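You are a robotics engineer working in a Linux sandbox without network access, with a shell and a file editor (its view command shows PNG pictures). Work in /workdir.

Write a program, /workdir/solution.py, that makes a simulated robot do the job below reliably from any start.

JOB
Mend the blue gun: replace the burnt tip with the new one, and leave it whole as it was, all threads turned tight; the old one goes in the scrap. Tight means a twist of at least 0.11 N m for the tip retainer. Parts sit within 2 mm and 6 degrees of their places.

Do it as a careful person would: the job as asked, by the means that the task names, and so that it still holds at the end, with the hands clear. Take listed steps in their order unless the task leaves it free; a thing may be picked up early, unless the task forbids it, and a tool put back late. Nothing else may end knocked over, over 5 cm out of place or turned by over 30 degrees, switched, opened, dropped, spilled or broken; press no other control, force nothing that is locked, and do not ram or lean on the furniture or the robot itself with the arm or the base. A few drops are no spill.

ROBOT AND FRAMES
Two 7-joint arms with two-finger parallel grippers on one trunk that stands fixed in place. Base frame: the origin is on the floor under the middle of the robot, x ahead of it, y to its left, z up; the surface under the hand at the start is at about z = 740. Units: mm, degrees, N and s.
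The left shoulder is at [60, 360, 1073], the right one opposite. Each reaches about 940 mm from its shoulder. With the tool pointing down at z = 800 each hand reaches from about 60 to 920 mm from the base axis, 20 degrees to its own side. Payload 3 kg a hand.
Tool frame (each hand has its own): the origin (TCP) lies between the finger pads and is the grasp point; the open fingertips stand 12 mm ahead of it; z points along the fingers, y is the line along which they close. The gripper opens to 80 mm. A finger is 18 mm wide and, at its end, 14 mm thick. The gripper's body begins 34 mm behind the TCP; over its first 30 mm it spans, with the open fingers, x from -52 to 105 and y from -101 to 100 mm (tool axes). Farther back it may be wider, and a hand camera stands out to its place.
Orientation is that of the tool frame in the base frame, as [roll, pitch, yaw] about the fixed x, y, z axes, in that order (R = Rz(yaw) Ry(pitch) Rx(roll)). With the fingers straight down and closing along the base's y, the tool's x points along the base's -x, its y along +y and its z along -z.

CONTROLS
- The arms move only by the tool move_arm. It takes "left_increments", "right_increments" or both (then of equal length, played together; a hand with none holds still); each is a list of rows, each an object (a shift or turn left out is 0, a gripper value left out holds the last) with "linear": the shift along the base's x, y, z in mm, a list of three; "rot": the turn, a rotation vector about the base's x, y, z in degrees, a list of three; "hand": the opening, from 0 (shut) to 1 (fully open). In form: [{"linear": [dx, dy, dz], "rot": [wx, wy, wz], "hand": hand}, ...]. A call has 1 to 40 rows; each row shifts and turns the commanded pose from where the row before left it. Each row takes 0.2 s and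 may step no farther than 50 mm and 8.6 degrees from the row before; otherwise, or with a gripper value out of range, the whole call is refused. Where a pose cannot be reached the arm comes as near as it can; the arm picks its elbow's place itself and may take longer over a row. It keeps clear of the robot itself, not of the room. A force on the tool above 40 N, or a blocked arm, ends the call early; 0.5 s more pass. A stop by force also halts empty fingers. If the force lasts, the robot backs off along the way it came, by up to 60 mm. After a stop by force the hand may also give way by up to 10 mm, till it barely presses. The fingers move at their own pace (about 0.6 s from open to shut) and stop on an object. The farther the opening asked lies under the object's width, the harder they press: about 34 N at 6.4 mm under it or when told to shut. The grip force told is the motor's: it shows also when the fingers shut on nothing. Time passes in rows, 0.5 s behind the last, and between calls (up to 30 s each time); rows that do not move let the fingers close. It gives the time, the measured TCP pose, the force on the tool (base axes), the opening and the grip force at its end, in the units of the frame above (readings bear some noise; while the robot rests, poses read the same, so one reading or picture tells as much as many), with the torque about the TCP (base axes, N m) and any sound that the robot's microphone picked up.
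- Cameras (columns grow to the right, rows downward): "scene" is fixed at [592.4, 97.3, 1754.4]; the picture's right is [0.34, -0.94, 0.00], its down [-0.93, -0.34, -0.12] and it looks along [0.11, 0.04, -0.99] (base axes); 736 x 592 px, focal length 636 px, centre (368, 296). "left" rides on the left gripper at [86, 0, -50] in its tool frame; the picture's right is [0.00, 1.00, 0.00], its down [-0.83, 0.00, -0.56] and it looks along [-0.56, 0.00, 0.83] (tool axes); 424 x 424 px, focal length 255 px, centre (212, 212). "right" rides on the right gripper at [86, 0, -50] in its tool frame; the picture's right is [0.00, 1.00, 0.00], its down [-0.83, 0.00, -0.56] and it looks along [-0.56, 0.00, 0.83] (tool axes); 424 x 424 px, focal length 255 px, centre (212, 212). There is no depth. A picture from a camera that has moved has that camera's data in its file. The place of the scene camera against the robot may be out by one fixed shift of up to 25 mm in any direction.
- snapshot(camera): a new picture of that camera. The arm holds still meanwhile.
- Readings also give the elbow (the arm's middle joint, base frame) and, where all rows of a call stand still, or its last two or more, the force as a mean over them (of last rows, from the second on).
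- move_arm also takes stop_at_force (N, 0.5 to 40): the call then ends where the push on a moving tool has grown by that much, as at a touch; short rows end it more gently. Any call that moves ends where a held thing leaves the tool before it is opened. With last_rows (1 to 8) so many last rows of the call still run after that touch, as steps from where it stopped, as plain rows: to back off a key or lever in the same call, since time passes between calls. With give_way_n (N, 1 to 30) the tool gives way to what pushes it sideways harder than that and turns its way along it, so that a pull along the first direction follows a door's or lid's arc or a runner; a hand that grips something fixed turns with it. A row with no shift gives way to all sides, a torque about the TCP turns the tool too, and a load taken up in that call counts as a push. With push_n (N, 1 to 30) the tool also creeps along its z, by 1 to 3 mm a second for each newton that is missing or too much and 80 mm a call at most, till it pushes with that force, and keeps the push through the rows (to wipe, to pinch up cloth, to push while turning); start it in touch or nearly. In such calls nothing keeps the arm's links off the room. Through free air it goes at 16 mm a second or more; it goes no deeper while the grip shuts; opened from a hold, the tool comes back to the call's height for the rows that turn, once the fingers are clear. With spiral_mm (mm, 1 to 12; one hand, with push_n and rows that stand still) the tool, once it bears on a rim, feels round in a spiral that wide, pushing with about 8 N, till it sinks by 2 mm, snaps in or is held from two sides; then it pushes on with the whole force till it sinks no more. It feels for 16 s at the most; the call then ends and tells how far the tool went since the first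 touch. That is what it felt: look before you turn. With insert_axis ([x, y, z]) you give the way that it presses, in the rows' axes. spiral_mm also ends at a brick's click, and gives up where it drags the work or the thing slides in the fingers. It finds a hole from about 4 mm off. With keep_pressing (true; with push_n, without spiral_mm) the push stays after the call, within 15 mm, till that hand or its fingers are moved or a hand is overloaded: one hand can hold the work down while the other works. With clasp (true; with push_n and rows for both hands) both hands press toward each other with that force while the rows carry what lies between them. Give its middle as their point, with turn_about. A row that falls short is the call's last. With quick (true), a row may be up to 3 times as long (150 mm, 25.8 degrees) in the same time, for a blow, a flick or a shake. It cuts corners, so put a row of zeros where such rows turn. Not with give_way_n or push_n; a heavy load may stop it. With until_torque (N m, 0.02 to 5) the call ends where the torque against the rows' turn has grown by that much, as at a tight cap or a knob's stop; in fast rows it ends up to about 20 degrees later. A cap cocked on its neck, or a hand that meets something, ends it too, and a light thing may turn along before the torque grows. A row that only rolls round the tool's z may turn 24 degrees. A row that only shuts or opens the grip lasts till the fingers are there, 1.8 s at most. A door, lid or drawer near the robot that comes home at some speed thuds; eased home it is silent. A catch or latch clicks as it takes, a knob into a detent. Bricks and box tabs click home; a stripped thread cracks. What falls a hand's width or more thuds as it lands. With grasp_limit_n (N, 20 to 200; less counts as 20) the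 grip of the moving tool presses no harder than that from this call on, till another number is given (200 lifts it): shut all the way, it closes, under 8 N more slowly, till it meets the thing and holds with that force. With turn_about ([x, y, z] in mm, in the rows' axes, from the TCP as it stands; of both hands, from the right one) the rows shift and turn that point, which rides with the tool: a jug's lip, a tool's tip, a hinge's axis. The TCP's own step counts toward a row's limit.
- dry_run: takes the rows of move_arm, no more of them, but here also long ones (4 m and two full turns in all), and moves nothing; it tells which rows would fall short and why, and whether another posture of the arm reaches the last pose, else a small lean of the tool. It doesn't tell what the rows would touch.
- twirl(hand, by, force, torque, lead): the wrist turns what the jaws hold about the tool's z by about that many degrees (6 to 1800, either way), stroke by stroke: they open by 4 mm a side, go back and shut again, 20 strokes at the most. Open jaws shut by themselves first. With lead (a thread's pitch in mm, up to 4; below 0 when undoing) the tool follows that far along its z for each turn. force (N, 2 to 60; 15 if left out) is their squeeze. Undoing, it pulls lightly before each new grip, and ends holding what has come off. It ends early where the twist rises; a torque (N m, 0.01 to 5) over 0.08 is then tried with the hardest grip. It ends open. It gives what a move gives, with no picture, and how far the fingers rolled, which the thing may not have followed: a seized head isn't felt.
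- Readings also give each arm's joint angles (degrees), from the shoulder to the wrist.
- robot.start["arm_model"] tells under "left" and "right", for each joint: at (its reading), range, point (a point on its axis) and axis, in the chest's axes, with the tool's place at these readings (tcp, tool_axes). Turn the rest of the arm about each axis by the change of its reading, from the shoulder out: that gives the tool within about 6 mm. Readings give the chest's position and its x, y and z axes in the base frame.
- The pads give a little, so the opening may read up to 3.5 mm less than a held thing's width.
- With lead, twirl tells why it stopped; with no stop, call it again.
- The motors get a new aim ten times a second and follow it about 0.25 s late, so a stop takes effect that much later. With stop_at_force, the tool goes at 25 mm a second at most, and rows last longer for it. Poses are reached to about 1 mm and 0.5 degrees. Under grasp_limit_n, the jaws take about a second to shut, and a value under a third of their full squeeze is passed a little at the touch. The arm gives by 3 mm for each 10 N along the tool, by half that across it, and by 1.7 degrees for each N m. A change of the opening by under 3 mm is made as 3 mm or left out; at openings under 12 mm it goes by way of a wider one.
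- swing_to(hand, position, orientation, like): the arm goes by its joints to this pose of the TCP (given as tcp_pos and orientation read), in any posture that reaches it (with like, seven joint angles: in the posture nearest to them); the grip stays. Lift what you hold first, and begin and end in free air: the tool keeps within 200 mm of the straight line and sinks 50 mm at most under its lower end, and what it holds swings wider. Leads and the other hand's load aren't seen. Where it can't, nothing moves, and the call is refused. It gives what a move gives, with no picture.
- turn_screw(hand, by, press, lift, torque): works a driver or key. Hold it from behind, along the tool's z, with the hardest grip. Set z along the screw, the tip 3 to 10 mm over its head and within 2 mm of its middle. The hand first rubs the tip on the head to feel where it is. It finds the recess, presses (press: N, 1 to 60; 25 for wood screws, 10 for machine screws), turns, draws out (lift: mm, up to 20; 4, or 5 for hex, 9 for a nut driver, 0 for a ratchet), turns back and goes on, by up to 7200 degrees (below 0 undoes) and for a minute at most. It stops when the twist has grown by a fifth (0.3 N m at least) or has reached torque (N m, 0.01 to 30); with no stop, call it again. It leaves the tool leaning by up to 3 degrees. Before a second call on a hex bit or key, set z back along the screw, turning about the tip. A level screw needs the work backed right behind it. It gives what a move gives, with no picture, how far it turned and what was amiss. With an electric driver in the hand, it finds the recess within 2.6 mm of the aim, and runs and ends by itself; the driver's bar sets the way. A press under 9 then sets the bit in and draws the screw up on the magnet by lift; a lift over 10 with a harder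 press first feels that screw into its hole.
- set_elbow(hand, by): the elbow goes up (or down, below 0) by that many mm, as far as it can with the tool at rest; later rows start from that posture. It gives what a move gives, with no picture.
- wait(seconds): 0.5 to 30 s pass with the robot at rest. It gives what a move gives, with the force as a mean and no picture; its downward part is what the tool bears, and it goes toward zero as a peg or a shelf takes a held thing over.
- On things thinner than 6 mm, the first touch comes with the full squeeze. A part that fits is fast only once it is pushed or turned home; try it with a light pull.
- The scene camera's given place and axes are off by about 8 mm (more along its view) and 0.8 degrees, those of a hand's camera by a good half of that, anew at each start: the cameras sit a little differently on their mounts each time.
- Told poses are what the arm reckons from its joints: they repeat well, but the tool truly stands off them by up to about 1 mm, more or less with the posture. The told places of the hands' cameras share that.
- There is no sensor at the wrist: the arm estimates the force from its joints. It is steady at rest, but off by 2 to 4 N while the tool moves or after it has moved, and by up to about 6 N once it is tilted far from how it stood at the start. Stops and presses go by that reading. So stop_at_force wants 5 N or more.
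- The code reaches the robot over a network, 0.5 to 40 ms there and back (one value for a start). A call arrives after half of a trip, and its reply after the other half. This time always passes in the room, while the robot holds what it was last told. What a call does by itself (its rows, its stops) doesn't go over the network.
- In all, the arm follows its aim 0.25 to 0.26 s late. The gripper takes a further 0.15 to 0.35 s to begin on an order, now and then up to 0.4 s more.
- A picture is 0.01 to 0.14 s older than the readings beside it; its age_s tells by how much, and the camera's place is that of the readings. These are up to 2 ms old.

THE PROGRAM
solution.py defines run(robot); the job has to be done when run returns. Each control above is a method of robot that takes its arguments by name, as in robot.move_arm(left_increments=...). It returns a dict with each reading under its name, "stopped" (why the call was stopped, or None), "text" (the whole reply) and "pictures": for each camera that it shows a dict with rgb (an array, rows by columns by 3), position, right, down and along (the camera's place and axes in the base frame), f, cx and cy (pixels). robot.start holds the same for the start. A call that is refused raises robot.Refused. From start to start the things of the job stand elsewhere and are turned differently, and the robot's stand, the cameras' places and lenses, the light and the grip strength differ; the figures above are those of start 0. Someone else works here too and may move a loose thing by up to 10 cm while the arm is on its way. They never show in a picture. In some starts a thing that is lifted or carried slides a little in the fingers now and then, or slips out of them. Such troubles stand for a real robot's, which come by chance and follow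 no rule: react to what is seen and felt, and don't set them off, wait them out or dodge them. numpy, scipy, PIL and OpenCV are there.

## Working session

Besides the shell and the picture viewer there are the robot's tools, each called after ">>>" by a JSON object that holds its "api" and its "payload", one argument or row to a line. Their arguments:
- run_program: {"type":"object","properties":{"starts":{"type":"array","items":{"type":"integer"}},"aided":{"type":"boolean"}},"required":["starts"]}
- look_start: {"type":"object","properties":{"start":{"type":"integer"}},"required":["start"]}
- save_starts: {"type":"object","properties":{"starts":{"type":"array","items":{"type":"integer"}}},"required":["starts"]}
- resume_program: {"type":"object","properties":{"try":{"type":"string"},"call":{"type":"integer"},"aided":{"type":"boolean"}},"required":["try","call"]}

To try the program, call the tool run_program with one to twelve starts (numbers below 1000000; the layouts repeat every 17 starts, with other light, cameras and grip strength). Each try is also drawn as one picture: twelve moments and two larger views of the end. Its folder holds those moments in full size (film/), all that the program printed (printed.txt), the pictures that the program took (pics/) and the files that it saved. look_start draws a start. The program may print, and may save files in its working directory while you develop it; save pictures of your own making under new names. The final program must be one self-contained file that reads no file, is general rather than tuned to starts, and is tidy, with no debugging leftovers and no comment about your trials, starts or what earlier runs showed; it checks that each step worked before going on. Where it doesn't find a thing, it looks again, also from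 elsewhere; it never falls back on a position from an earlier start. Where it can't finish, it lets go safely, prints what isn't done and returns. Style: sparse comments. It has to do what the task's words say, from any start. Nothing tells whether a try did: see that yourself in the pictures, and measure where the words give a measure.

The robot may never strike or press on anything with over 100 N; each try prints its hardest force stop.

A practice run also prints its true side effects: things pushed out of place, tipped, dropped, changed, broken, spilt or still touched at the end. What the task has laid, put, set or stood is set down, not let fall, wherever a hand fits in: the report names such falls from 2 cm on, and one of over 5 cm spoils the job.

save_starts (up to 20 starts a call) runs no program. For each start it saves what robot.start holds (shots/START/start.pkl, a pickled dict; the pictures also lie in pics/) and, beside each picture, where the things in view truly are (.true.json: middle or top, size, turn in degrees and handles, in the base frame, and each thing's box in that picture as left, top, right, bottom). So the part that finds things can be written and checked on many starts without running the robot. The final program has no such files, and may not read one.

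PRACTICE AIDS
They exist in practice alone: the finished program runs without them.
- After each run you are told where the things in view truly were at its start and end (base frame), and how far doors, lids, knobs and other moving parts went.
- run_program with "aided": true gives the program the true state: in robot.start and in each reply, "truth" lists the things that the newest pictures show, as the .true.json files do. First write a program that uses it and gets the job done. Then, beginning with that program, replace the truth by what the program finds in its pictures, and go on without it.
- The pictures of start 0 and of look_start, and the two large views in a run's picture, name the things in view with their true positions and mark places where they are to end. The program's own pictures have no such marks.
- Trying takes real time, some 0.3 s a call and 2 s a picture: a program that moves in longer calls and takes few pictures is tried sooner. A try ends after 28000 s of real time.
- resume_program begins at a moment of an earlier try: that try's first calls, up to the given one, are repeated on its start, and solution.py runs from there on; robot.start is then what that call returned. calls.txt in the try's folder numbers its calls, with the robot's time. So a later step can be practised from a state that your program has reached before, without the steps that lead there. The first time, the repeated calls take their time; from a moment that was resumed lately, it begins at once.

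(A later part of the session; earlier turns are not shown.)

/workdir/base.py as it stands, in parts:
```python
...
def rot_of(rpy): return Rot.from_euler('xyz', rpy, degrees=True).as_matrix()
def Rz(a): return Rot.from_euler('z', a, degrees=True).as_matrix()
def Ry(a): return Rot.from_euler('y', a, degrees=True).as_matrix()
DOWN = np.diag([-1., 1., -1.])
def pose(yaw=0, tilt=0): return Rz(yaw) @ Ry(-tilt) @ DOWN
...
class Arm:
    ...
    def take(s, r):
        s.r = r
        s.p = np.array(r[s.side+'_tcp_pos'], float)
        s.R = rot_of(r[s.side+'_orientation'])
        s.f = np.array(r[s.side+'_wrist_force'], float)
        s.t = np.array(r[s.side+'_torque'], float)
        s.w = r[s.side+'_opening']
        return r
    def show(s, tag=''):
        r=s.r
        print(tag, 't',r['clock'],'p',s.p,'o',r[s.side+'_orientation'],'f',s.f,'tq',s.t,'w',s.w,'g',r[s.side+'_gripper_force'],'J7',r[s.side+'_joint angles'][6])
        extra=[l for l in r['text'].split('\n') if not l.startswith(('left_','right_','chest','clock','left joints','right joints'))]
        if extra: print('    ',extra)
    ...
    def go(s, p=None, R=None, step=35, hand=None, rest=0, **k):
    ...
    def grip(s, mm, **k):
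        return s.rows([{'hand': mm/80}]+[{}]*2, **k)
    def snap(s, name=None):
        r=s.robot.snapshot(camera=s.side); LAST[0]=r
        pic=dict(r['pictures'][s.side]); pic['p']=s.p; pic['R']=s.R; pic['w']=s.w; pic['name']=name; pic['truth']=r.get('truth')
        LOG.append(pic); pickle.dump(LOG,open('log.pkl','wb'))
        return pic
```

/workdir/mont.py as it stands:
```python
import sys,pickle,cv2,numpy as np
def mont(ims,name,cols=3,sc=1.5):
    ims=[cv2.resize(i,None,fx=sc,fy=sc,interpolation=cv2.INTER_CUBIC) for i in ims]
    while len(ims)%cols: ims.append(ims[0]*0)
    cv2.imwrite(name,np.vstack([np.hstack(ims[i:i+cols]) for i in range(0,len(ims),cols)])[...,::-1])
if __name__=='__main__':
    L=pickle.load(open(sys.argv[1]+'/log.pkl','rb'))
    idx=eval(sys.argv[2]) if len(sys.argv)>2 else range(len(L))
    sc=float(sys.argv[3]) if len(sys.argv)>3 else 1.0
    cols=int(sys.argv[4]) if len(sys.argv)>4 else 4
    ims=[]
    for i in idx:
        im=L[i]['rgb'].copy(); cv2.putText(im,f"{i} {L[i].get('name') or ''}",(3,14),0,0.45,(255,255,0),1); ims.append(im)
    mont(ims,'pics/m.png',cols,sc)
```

View /workdir/pics/m.png

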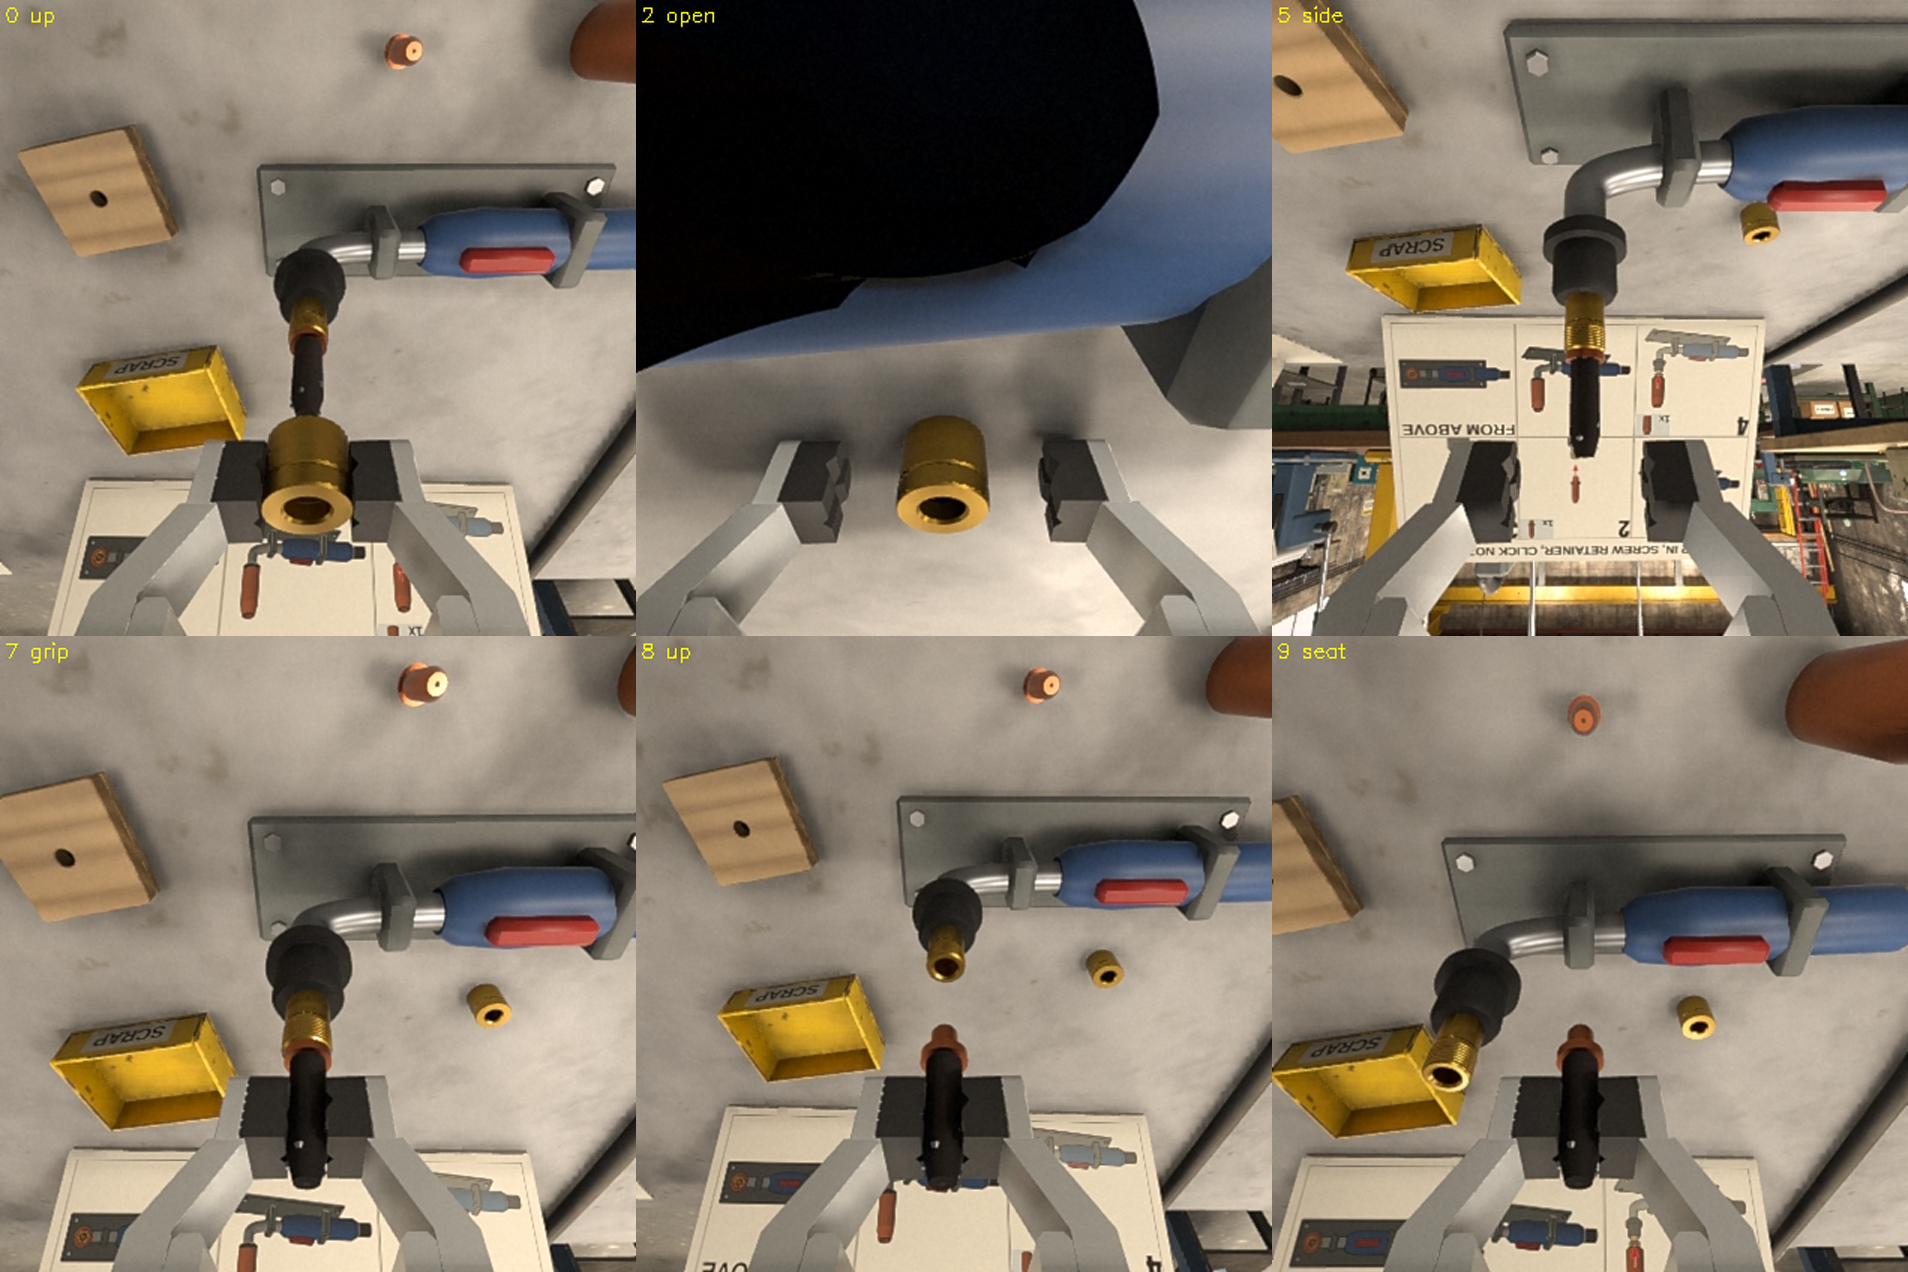

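```bash
cd /workdir; tail -28 runs/007_start0/calls.txt | head -14; python3 - <<'E'
import pickle,numpy as np
from base import *
for s in range(6):
    d=pickle.load(open(f'shots/{s}/start.pkl','rb'))
    for side in ('left','right'):
        c=d['pictures'][side]; R=rot_of(d[side+'_orientation']); p=np.array(d[side+'_tcp_pos'])
        print(s,side,(R.T@(c['position']-p)).round(2),(R.T@c['right']).round(4),(R.T@c['along']).round(4))
L=pickle.load(open('runs/004_start0/log.pkl','rb'))
for c in L:
    R=c['R'];p=c['p']
    print((R.T@(c['position']-p)).round(2),(R.T@c['right']).round(4),(R.T@c['along']).round(4))
from mont import mont
ims=[]
for s in range(8):
    d=pickle.load(open(f'shots/{s}/start.pkl','rb'))
    for side in ('left','right'): ims.append(d['pictures'][side]['rgb'])
mont(ims,'pics/m.png',4,1.0)
E
```

```text
83 198.8 s move_arm
84 199.7 s move_arm
85 200.6 s move_arm
86 202.0 s move_arm
87 202.0 s snapshot
88 202.0 s snapshot
89 203.8 s move_arm
90 203.8 s snapshot
91 205.6 s move_arm
92 205.6 s snapshot
93 207.3 s move_arm
94 209.3 s move_arm
95 209.3 s dry_run
96 209.3 s dry_run
0 left [ 84.9   0.3 -50.4] [-1.5e-03  1.0e+00 -3.0e-04] [-5.611e-01 -6.000e-04  8.277e-01]
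0 right [ 85.1  -0.  -51.1] [-9.e-04  1.e+00 -2.e-04] [-5.615e-01 -3.000e-04  8.275e-01]
1 left [ 84.1   0.4 -49.3] [6.e-04 1.e+00 6.e-04] [-5.633e-01 -1.000e-04  8.263e-01]
1 right [ 8.52e+01 -5.00e-02 -5.13e+01] [0.0012 1.     0.0011] [-5.640e-01 -2.000e-04  8.258e-01]
2 left [ 84.7   0.5 -50.3] [-0.001   1.     -0.0011] [-5.605e-01  2.000e-04  8.281e-01]
2 right [ 85.2   0.1 -51.3] [-0.0015  1.     -0.0017] [-5.602e-01  5.000e-04  8.284e-01]
3 left [ 84.7   0.3 -50.3] [-1.3e-03  1.0e+00 -2.0e-04] [-5.628e-01 -5.000e-04  8.266e-01]
3 right [ 85.    0.2 -51.2] [-1.5e-03  1.0e+00 -2.0e-04] [-5.629e-01 -7.000e-04  8.265e-01]
4 left [ 85.1   0.4 -50.4] [-2.e-04  1.e+00  1.e-03] [-0.5624 -0.001   0.8269]
4 right [ 85.1  -0.  -51.3] [-4.e-04  1.e+00  9.e-04] [-0.563  -0.0009  0.8264]
5 left [ 85.     0.25 -50.5 ] [-0.0027  1.      0.0021] [-0.5625 -0.0032  0.8267]
5 right [ 85.3   0.1 -51.4] [-0.0013  1.      0.0016] [-0.5623 -0.0021  0.827 ]
[ 84.75   0.16 -50.17] [-1.3e-03  1.0e+00  1.0e-04] [-5.616e-01 -8.000e-04  8.275e-01]
[ 84.65   0.1  -50.75] [-1.3e-03  1.0e+00  8.0e-04] [-0.5619 -0.0014  0.8272]
[ 85.01   0.32 -50.65] [-2.0e-04  1.0e+00 -1.1e-03] [-5.608e-01  8.000e-04  8.280e-01]
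[ 85.    0.2 -50.4] [-1.6e-03  1.0e+00  5.0e-04] [-0.5619 -0.0013  0.8272]
[ 84.31   0.15 -50.75] [-0.0021  1.      0.0019] [-0.5613 -0.0027  0.8277]
[ 84.75   0.43 -50.16] [-0.0012  1.      0.0012] [-0.5634 -0.0016  0.8263]
[ 84.99   0.26 -50.15] [-1.9e-03  1.0e+00  9.0e-04] [-0.5621 -0.0017  0.827 ]
[ 85.03   0.21 -50.3 ] [-2.0e-04  1.0e+00 -1.2e-03] [-0.5615  0.0009  0.8275]
[ 84.86   0.5  -50.75] [-0.0018  1.     -0.0013] [-5.625e-01  2.000e-04  8.268e-01]
[ 85.02   0.45 -50.55] [ 0.e+00  1.e+00 -7.e-04] [-5.615e-01  6.000e-04  8.275e-01]
[ 84.87   0.25 -50.66] [-0.0015  1.     -0.0012] [-0.561   0.      0.8279]
```

View /workdir/pics/m.png

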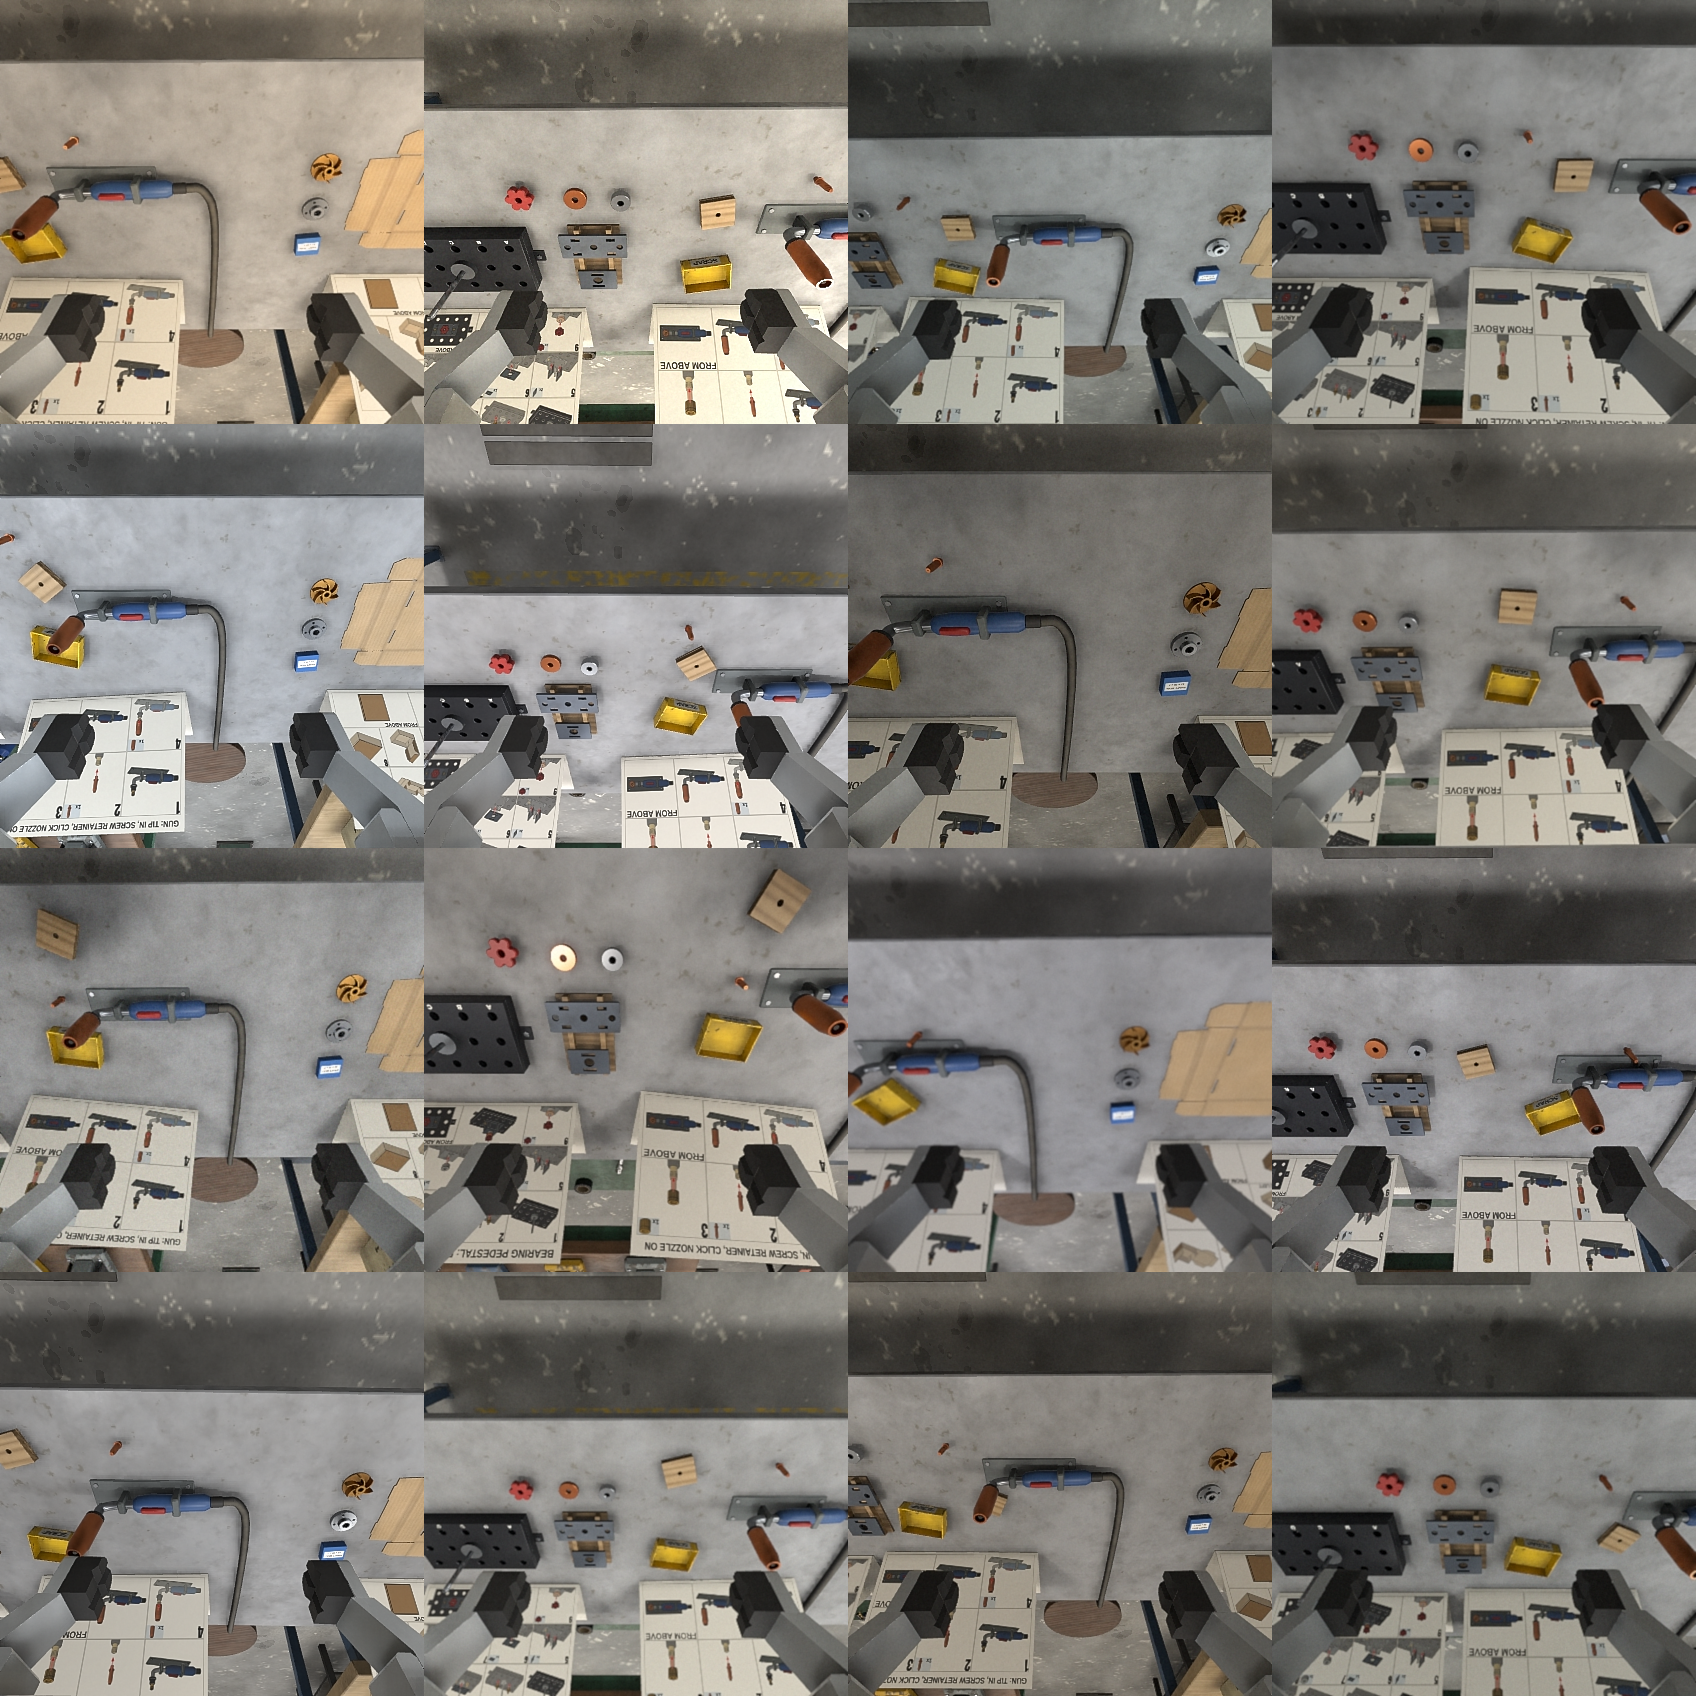

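```bash
cd /workdir; cat > e5.py <<'E'
def truth(robot,name):
    for c in ('left','scene','right'):
        for t in robot.snapshot(camera=c)['truth']:
            if t['name']==name: return t
def run(robot):
    L=Arm(robot,'left')
    G=np.array([730,90,0.])
    Z=np.array([0,0,1.])
    S=np.array([871,-23,0.])
    L.go(G+Z*950,pose(-100)); L.go(G+Z*950,pose(-205)); L.show('turned')
    R=Rz(-25)@Ry(-45)@Rz(-180)@DOWN
    tcp=S+Z*746-R[:,2]*32.5
    L.go(tcp+Z*170+[-20,0,0],R); L.show('over'); L.snap('over')
    L.go(tcp+Z*40,R,step=20); L.show('over'); L.snap('over')
    L.go(tcp+Z*1,R,step=3,stop_at_force=6); L.show('in'); L.snap('in')
    L.grip(25); L.snap('open')
    L.go(tcp+Z*60,R,step=20); L.snap('after')
    L.go(tcp+Z*190+[-50,0,0],R,step=20)
    print(truth(robot,'burnt tip'))
    L.go(G+Z*950,pose(-205));L.go(G+Z*950,pose(-100))
    T=np.array([644,131,0.])
    L.go(T+Z*950,pose(0),hand=0.4)
    L.go(T+Z*810,pose(0),rest=2); L.show('overtip'); L.snap('overtip')
    L.go(T+Z*772,pose(0),step=15,rest=2); L.show('attip'); L.snap('attip')
    L.grip(0); L.show('grip'); L.snap('grip')
    L.go(T+Z*930,pose(0)); L.go(G+Z*930,pose(0)); print(truth(robot,'new tip'))
    L.go(G+Z*893,pose(0),step=15,rest=2); L.show('over'); L.snap('over')
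    L.go(G+Z*876,pose(0),step=1,stop_at_force=6); L.show('in'); L.snap('in'); print(truth(robot,'new tip'))
    L.grip(40); L.go(G+Z*930,pose(0)); print(truth(robot,'new tip'))
    P=np.array([811,201,0.])
    L.go(P+Z*930,pose(-90)); L.go(P+Z*790,pose(-90),rest=2); L.snap('ret'); L.go(P+Z*756,pose(-90),step=10,rest=2); L.grip(0); L.show('grip'); L.snap('grip')
    L.go(P+Z*930,pose(-90)); L.go(G+Z*930,pose(0)); L.go(G+Z*912,pose(0),rest=2); L.show('over'); L.snap('over'); print(truth(robot,'tip retainer'))
    L.go(G+Z*875,pose(0),step=2,stop_at_force=6); L.show('on'); 
    L.go(G+Z*858,pose(0),step=1,stop_at_force=6); L.show('on'); L.snap('on'); print(truth(robot,'tip retainer'))
E
cat base.py e5.py > solution.py
```

```text
(no output)
```

>>> {"api": "resume_program", "payload": {
  "try": "007_start0",
  "call": 94,
  "aided": true
}}

```text
start 0: the program ran to its end; ended at 273 s after 49 calls; force stops 0; side effects: wg retainer is still touched; picture: runs/008_start0/film.png
truly, at the start (base frame, mm): new tip middle [644.0, 131.0, 761.0], turned -109.0 degrees; tip retainer middle [730.0, 90.0, 856.0], turned -90.0 degrees; gas nozzle middle [730.0, 90.0, 856.0], turned -90.0 degrees; burnt tip middle [730.0, 90.0, 869.0], turned -90.0 degrees; scrap top [871.0, -23.0, 744.0], turned -80.0 degrees; turned boss middle [680.0, -200.0, 751.0], turned -90.0 degrees; copper clamp pad middle [680.0, -280.0, 745.0], turned -90.0 degrees; red star knob middle [670.0, -370.0, 753.0], turned -90.0 degrees; tip holder middle [710.0, -26.0, 747.0], turned -79.0 degrees; foot plate middle [777.0, -255.0, 763.0], turned -90.0 degrees; bronze impeller middle [700.0, 570.0, 749.0], turned -90.0 degrees; plate rest middle [825.0, -255.0, 750.0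], turned -90.0 degrees
truly, at the end (base frame, mm): new tip middle [730.0, 90.0, 869.0], turned -107.0 degrees; tip retainer middle [730.0, 90.0, 859.0], turned 165.0 degrees; gas nozzle middle [640.0, 231.0, 778.0], turned -90.0 degrees; burnt tip middle [867.0, 2.0, 750.0], turned 23.0 degrees; scrap top [869.0, -23.0, 744.0], turned -79.0 degrees; tip holder middle [710.0, -26.0, 747.0], turned -79.0 degrees; scrap tray middle [869.0, -23.0, 754.0], turned -79.0 degrees; turned boss middle [680.0, -200.0, 751.0], turned -90.0 degrees; welding gun leaflet middle [1090.0, 74.0, 873.0], turned -92.0 degrees; foot plate middle [777.0, -255.0, 763.0], turned -90.0 degrees; copper clamp pad middle [680.0, -280.0, 745.0], turned -90.0 degrees; plate rest middle [825.0, -255.0, 750.0], turned -90.0 degrees; top plate middle [873.0, -255.0, 763.0], turned -90.0 degrees; red star knob middle [670.0, -370.0, 753.0], turned -90.0 degrees
.3 -1.9 12.6] tq [0.77 0.09 0.22] w 8.8 g 33.9 J7 25.8
     ['hardest press of base, trunk or arm so far: 48 N', 'stops so far: 1']
{'name': 'new tip', 'centre': [730.0, 90.0, 913.0], 'size': [13.0, 13.0, 43.0], 'yaw': -109.0, 'tilt': 0, 'foot_top_z': [892.0, 935.0]}
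over t 246.1 p [730.1  89.8 893.8] o [-179.8, 0.3, -179.8] f [1.7 0.8 2.7] tq [-0.19  0.12  0.18] w 8.8 g 34.4 J7 24.3
     ['hardest press of base, trunk or arm so far: 48 N', 'stops so far: 1']
in t 249.0 p [730.2  90.  886.5] o [-180.0, -0.2, 179.9] f [1.  1.3 3. ] tq [-0.29  0.15  0.16] w 8.8 g 33.9 J7 24.0
     ['hardest press of base, trunk or arm so far: 48 N', 'stops so far: 1', "stopped in row 11 (left hand): the force on the tool changed by as much as was asked; the commanded pose now lies on the row's line, as far along as the tool got"]
{'name': 'new tip', 'centre': [729.0, 90.0, 870.0], 'size': [13.0, 13.0, 43.0], 'yaw': -109.0, 'tilt': 1, 'foot_top_z': [848.0, 891.0]}
{'name': 'new tip', 'centre': [730.0, 90.0, 869.0], 'size': [13.0, 13.0, 43.0], 'yaw': -109.0, 'tilt': 0, 'foot_top_z': [848.0, 891.0]}
grip t 260.6 p [811.2 200.5 761.4] o [-179.2, 0.3, 89.7] f [-1.   3.4 10.7] tq [-0.33  0.68 -0.02] w 20.5 g 34.4 J7 -71.8
     ['hardest press of base, trunk or arm so far: 48 N', 'stops so far: 1']
over t 266.4 p [730.2  89.3 912.9] o [-179.6, -0.3, -179.8] f [-0.6  0.1  0.9] tq [-0.07 -0.05  0.25] w 20.5 g 33.9 J7 23.5
     ['hardest press of base, trunk or arm so far: 48 N', 'stops so far: 1']
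{'name': 'tip retainer', 'centre': [731.0, 90.0, 901.0], 'size': [22.0, 22.0, 19.0], 'yaw': 165.0, 'tilt': 1, 'foot_top_z': [891.0, 911.0]}
on t 271.1 p [730.1  89.2 877.3] o [-179.8, 0.1, -179.8] f [-1.1  0.5  1.5] tq [-0.16 -0.07  0.17] w 20.5 g 34.2 J7 23.8
     ['hardest press of base, trunk or arm so far: 48 N', 'stops so far: 1', "stopped in row 19 (left hand): the force on the tool changed by as much as was asked; the commanded pose now lies on the row's line, as far along as the tool got"]
on t 273.2 p [729.9  89.6 871.2] o [179.8, -0.1, -179.8] f [-0.8  0.6  2.6] tq [-0.25 -0.16  0.23] w 20.5 g 33.0 J7 24.1
     ['hardest press of base, trunk or arm so far: 48 N', 'stops so far: 1', "stopped in row 8 (left hand): the force on the tool changed by as much as was asked; the commanded pose now lies on the row's line, as far along as the tool got"]
{'name': 'tip retainer', 'centre': [730.0, 90.0, 859.0], 'size': [22.0, 22.0, 19.0], 'yaw': 165.0, 'tilt': 0, 'foot_top_z': [850.0, 869.0]}
```

```bash
cd /workdir; grep -v "^     \['hardest press of base, trunk or arm so far: 48 N', 'stops so far: 1'\]" runs/008_start0/printed.txt | head -16| cut -c1-330; python3 mont.py runs/008_start0 "[1,2,3,5,6,7,8,11,12]" 1.2 3
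```

```text
turned t 215.7 p [730.4  90.3 951.3] o [-180.0, -0.2, -24.7] f [-0.8  0.8  0.8] tq [-0.21  0.03  0.09] w 9.0 g 33.3 J7 -168.3
over t 217.5 p [829.6 -13.9 939.5] o [-179.6, -44.8, -25.7] f [-2.   0.7  3.3] tq [0.08 0.14 0.19] w 9.0 g 34.4 J7 -145.7
over t 219.5 p [850.1 -12.9 807.6] o [179.8, -45.4, -24.7] f [-0.9  0.   3.9] tq [0.05 0.24 0.24] w 9.0 g 34.2 J7 -146.4
in t 222.9 p [845.   -7.5 799. ] o [-179.6, -45.3, -25.1] f [-1.2 -0.7  3.1] tq [0.2  0.2  0.06] w 9.0 g 34.0 J7 -143.6
     ['the left wrist leant on something, up to 48 N', 'hardest press of base, trunk or arm so far: 48 N', 'stops so far: 1', 'stopped in row 9 (left hand): the arm was blocked (hand on something outside); the commanded pose is now the measured one']
{'name': 'burnt tip', 'centre': [867.0, 2.0, 750.0], 'size': [13.0, 13.0, 43.0], 'yaw': 23.0, 'tilt': 94, 'foot_top_z': [739.0, 761.0]}
overtip t 237.9 p [643.4 131.1 808.6] o [-179.7, -0.1, -179.7] f [0.4 0.3 1.7] tq [-0.29  0.02  0.13] w 31.9 g 0.0 J7 24.3
attip t 239.5 p [645.6 131.3 778.5] o [178.2, 0.3, 179.9] f [-1.   0.3 15.5] tq [ 0.72 -0.15  0.38] w 31.9 g 0.0 J7 26.2
grip t 241.1 p [645.4 130.1 779. ] o [178.5, 0.2, 179.8] f [ 1.3 -1.9 12.6] tq [0.77 0.09 0.22] w 8.8 g 33.9 J7 25.8
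{'name': 'new tip', 'centre': [730.0, 90.0, 913.0], 'size': [13.0, 13.0, 43.0], 'yaw': -109.0, 'tilt': 0, 'foot_top_z': [892.0, 935.0]}
over t 246.1 p [730.1  89.8 893.8] o [-179.8, 0.3, -179.8] f [1.7 0.8 2.7] tq [-0.19  0.12  0.18] w 8.8 g 34.4 J7 24.3
in t 249.0 p [730.2  90.  886.5] o [-180.0, -0.2, 179.9] f [1.  1.3 3. ] tq [-0.29  0.15  0.16] w 8.8 g 33.9 J7 24.0
     ['hardest press of base, trunk or arm so far: 48 N', 'stops so far: 1', "stopped in row 11 (left hand): the force on the tool changed by as much as was asked; the commanded pose now lies on the row's line, as far along as the tool got"]
{'name': 'new tip', 'centre': [729.0, 90.0, 870.0], 'size': [13.0, 13.0, 43.0], 'yaw': -109.0, 'tilt': 1, 'foot_top_z': [848.0, 891.0]}
{'name': 'new tip', 'centre': [730.0, 90.0, 869.0], 'size': [13.0, 13.0, 43.0], 'yaw': -109.0, 'tilt': 0, 'foot_top_z': [848.0, 891.0]}
grip t 260.6 p [811.2 200.5 761.4] o [-179.2, 0.3, 89.7] f [-1.   3.4 10.7] tq [-0.33  0.68 -0.02] w 20.5 g 34.4 J7 -71.8
```

View /workdir/pics/m.png

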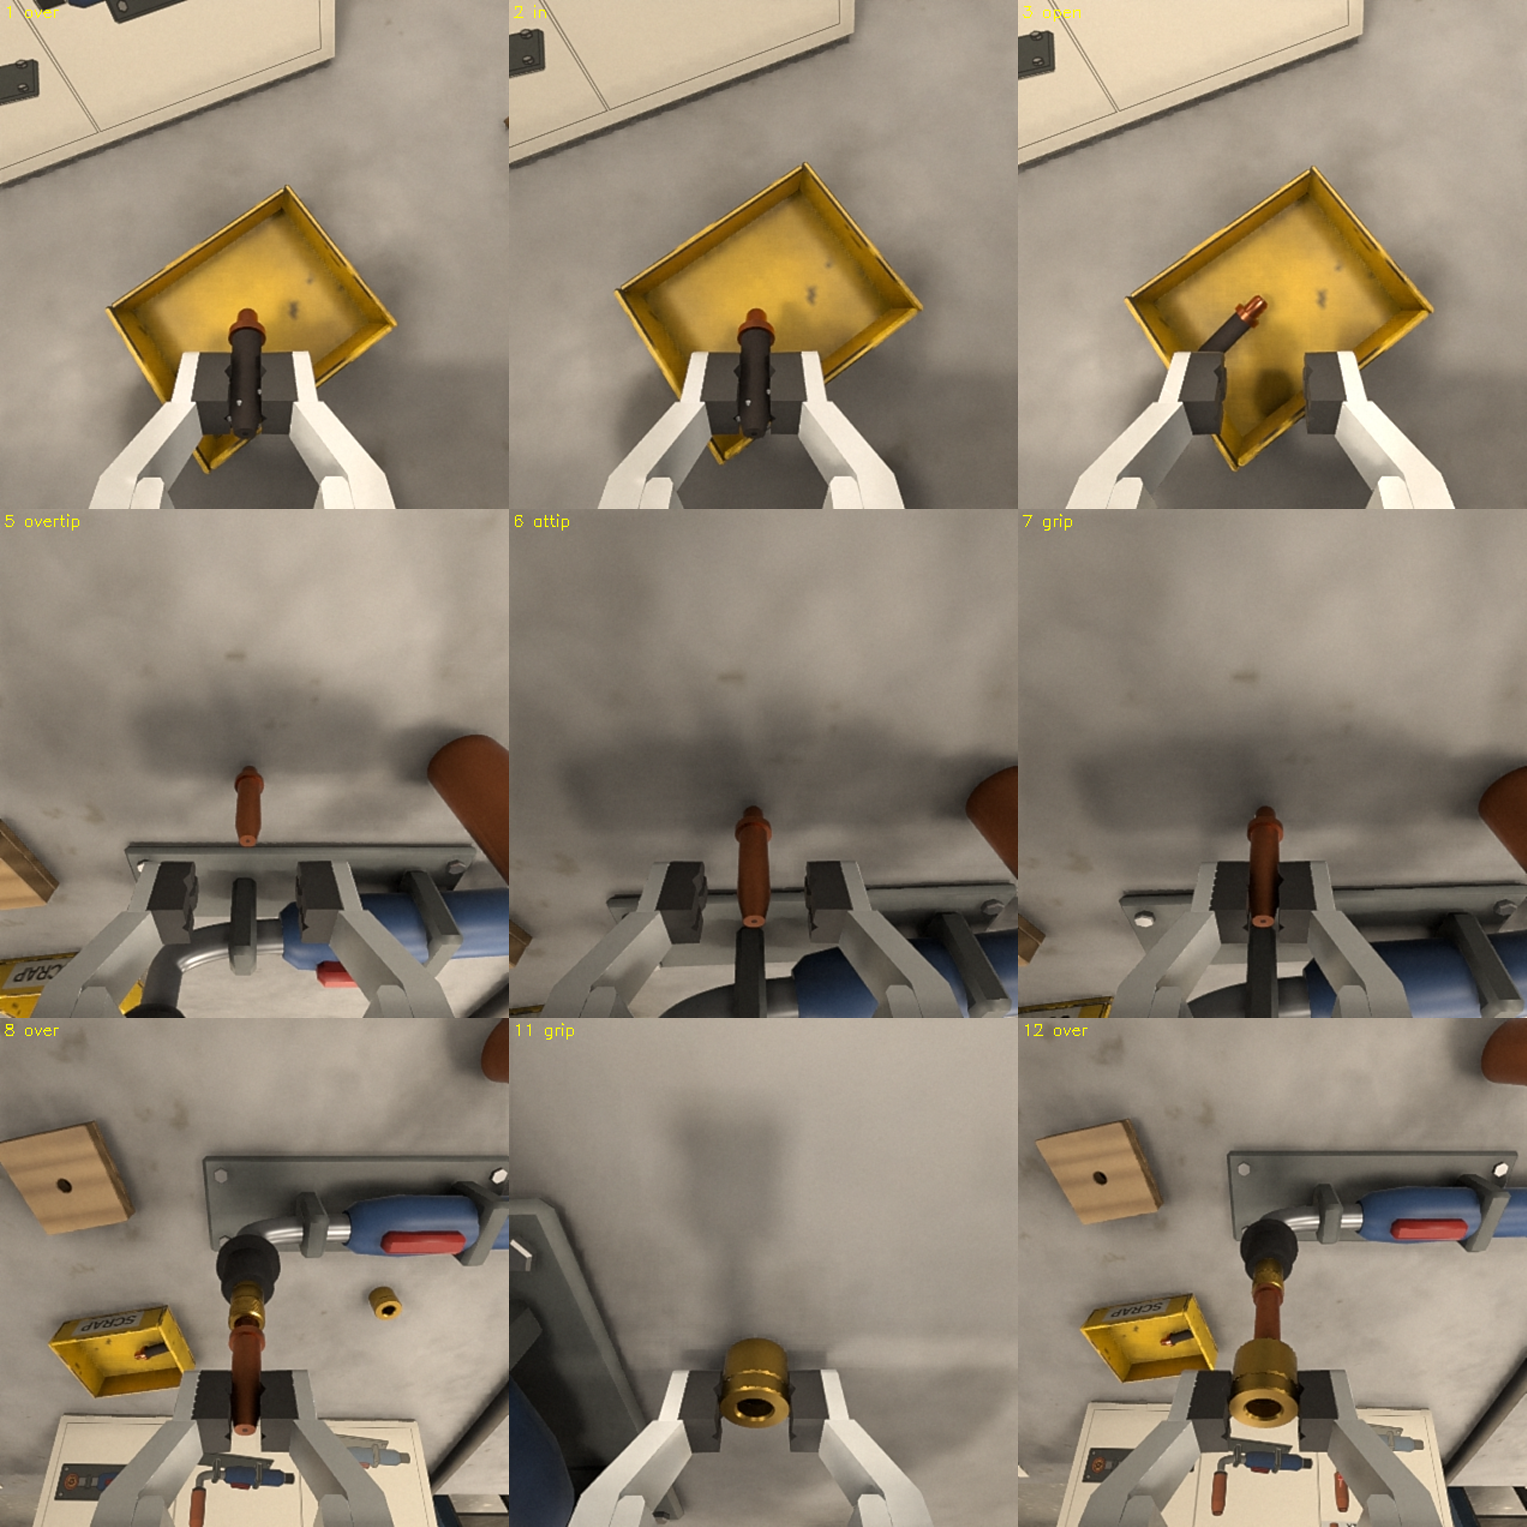

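View /workdir/runs/008_start0/film.png

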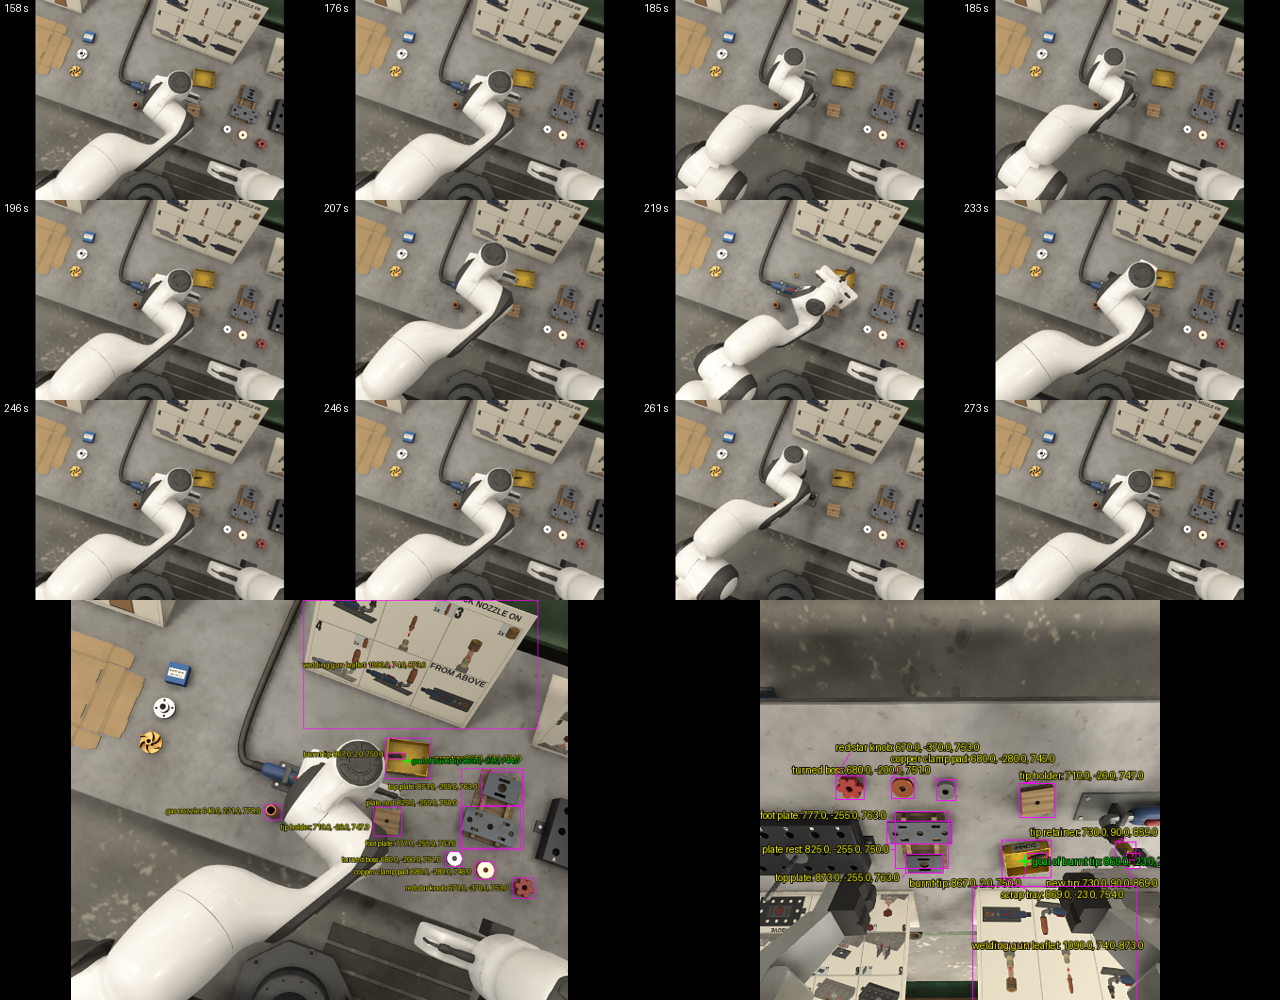

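```bash
cd /workdir; tail -5 runs/008_start0/calls.txt; sed -i "s/'left joints','right joints'))/'left joints','right joints','hardest press','stops so far'))/" base.py; cat > e6.py <<'E'
def truth(robot,name):
    for c in ('left','scene','right'):
        for t in robot.snapshot(camera=c)['truth']:
            if t['name']==name: return t
def run(robot):
    L=Arm(robot,'left')
    G=np.array([730,90,0.])
    Z=np.array([0,0,1.])
    L.grip(35); print(truth(robot,'tip retainer'))
    L.go(G+Z*864,pose(0),step=10,rest=2); L.show('regrip')
    for i in range(4):
        r=L.take(robot.twirl(hand='left',by=720,force=15,lead=1.0,torque=0.15)); L.show('twirl'); L.snap('tw')
        print(truth(robot,'tip retainer'))
        if r['stopped']: break
    for tq in (0.15,0.2,0.3,0.45,0.6,0.9):
        r=L.take(robot.twirl(hand='left',by=120,force=34,lead=1.0,torque=tq)); L.show(f'twirl {tq}'); L.snap('tw')
        print(truth(robot,'tip retainer'))
E
cat base.py e6.py > solution.py
```

```text
139 266.5 s snapshot
140 271.1 s move_arm
141 273.2 s move_arm
142 273.2 s snapshot
143 273.3 s snapshot
```

>>> {"api": "resume_program", "payload": {
  "try": "008_start0",
  "call": 141,
  "aided": true
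}}

```text
start 0: the program ran to its end; ended at 376 s after 24 calls; force stops 0; side effects: none; picture: runs/009_start0/film.png
truly, at the start (base frame, mm): new tip middle [644.0, 131.0, 761.0], turned -109.0 degrees; tip retainer middle [730.0, 90.0, 856.0], turned -90.0 degrees; gas nozzle middle [730.0, 90.0, 856.0], turned -90.0 degrees; burnt tip middle [730.0, 90.0, 869.0], turned -90.0 degrees; scrap top [871.0, -23.0, 744.0], turned -80.0 degrees; turned boss middle [680.0, -200.0, 751.0], turned -90.0 degrees; copper clamp pad middle [680.0, -280.0, 745.0], turned -90.0 degrees; red star knob middle [670.0, -370.0, 753.0], turned -90.0 degrees; tip holder middle [710.0, -26.0, 747.0], turned -79.0 degrees; foot plate middle [777.0, -255.0, 763.0], turned -90.0 degrees; bronze impeller middle [700.0, 570.0, 749.0], turned -90.0 degrees; plate rest middle [825.0, -255.0, 750.0], turned -90.0 degrees
truly, at the end (base frame, mm): new tip middle [831.0, 72.0, 746.0], turned 151.0 degrees; tip retainer middle [743.0, 94.0, 755.0], turned 130.0 degrees; gas nozzle middle [640.0, 231.0, 778.0], turned -90.0 degrees; burnt tip middle [886.0, 6.0, 750.0], turned -56.0 degrees; scrap top [868.0, -23.0, 744.0], turned -78.0 degrees; tip holder middle [710.0, -26.0, 747.0], turned -79.0 degrees; scrap tray middle [868.0, -23.0, 754.0], turned -78.0 degrees; turned boss middle [680.0, -200.0, 751.0], turned -90.0 degrees; welding gun leaflet middle [1090.0, 74.0, 873.0], turned -92.0 degrees; foot plate middle [777.0, -255.0, 763.0], turned -90.0 degrees; copper clamp pad middle [680.0, -280.0, 745.0], turned -90.0 degrees; plate rest middle [825.0, -255.0, 750.0], turned -90.0 degrees; top plate middle [873.0, -255.0, 763.0], turned -90.0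 degrees; red star knob middle [670.0, -370.0, 753.0], turned -90.0 degrees
0.  0.4 1.9] tq [-0.17 -0.12  0.08] w 24.2 g 0.1 J7 24.3
     ['fingers rolled: 0.0', 'strokes: 2', 'stopped: the twist at the wrist rose to the torque asked for']
{'name': 'tip retainer', 'centre': [743.0, 94.0, 755.0], 'size': [22.0, 22.0, 19.0], 'yaw': 130.0, 'tilt': 180, 'foot_top_z': [746.0, 765.0]}
twirl 0.15 t 297.3 p [729.6  89.9 863.7] o [-180.0, -0.2, -179.9] f [-0.3  0.3  1.6] tq [-0.14 -0.16  0.16] w 23.1 g 0.0 J7 23.9
     ['fingers rolled: 0.0', 'strokes: 2', 'stopped: the twist at the wrist rose to the torque asked for']
{'name': 'tip retainer', 'centre': [743.0, 94.0, 755.0], 'size': [22.0, 22.0, 19.0], 'yaw': 130.0, 'tilt': 180, 'foot_top_z': [746.0, 765.0]}
twirl 0.2 t 308.7 p [730.   89.6 863.8] o [-180.0, -0.1, -180.0] f [0.  0.2 1.1] tq [ 0.03 -0.05  0.38] w 24.2 g 0.0 J7 23.8
     ['fingers rolled: 0.0', 'strokes: 2', 'stopped: the twist at the wrist rose to the torque asked for']
{'name': 'tip retainer', 'centre': [743.0, 94.0, 755.0], 'size': [22.0, 22.0, 19.0], 'yaw': 130.0, 'tilt': 180, 'foot_top_z': [746.0, 765.0]}
twirl 0.3 t 320.2 p [730.1  89.6 863.8] o [180.0, 0.0, 177.0] f [0.5 1.1 1.6] tq [-0.11  0.07  0.04] w 24.0 g 0.1 J7 21.1
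     ['fingers rolled: 1.0', 'strokes: 2', 'stopped: the twist at the wrist rose to the torque asked for']
{'name': 'tip retainer', 'centre': [743.0, 94.0, 755.0], 'size': [22.0, 22.0, 19.0], 'yaw': 130.0, 'tilt': 180, 'foot_top_z': [746.0, 765.0]}
twirl 0.45 t 333.0 p [730.5  89.3 863.8] o [-180.0, 0.0, 160.8] f [ 0.1  1.1 -1.1] tq [-0.07  0.1   0.09] w 23.5 g 0.1 J7 6.2
     ['fingers rolled: 15.0', 'strokes: 2', 'stopped: the twist at the wrist rose to the torque asked for']
{'name': 'tip retainer', 'centre': [743.0, 94.0, 755.0], 'size': [22.0, 22.0, 19.0], 'yaw': 130.0, 'tilt': 180, 'foot_top_z': [746.0, 765.0]}
twirl 0.6 t 350.5 p [728.6  88.4 864.9] o [-180.0, 0.1, 37.4] f [0.6 1.1 0.7] tq [-0.22  0.04  0.08] w 22.0 g 0.0 J7 -107.9
     ['fingers rolled: 120.0', 'strokes: 3']
{'name': 'tip retainer', 'centre': [743.0, 94.0, 755.0], 'size': [22.0, 22.0, 19.0], 'yaw': 130.0, 'tilt': 180, 'foot_top_z': [746.0, 765.0]}
twirl 0.9 t 376.2 p [730.   89.9 865.8] o [-179.9, -0.4, 37.7] f [-0.2  0.3  0.5] tq [-0.31  0.03  0.21] w 24.2 g 0.1 J7 -108.0
     ['fingers rolled: 90.0', 'strokes: 4', 'stopped: it turns too hard, or the strokes slip, at about 0.58 N m']
{'name': 'tip retainer', 'centre': [743.0, 94.0, 755.0], 'size': [22.0, 22.0, 19.0], 'yaw': 130.0, 'tilt': 180, 'foot_top_z': [746.0, 765.0]}
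```

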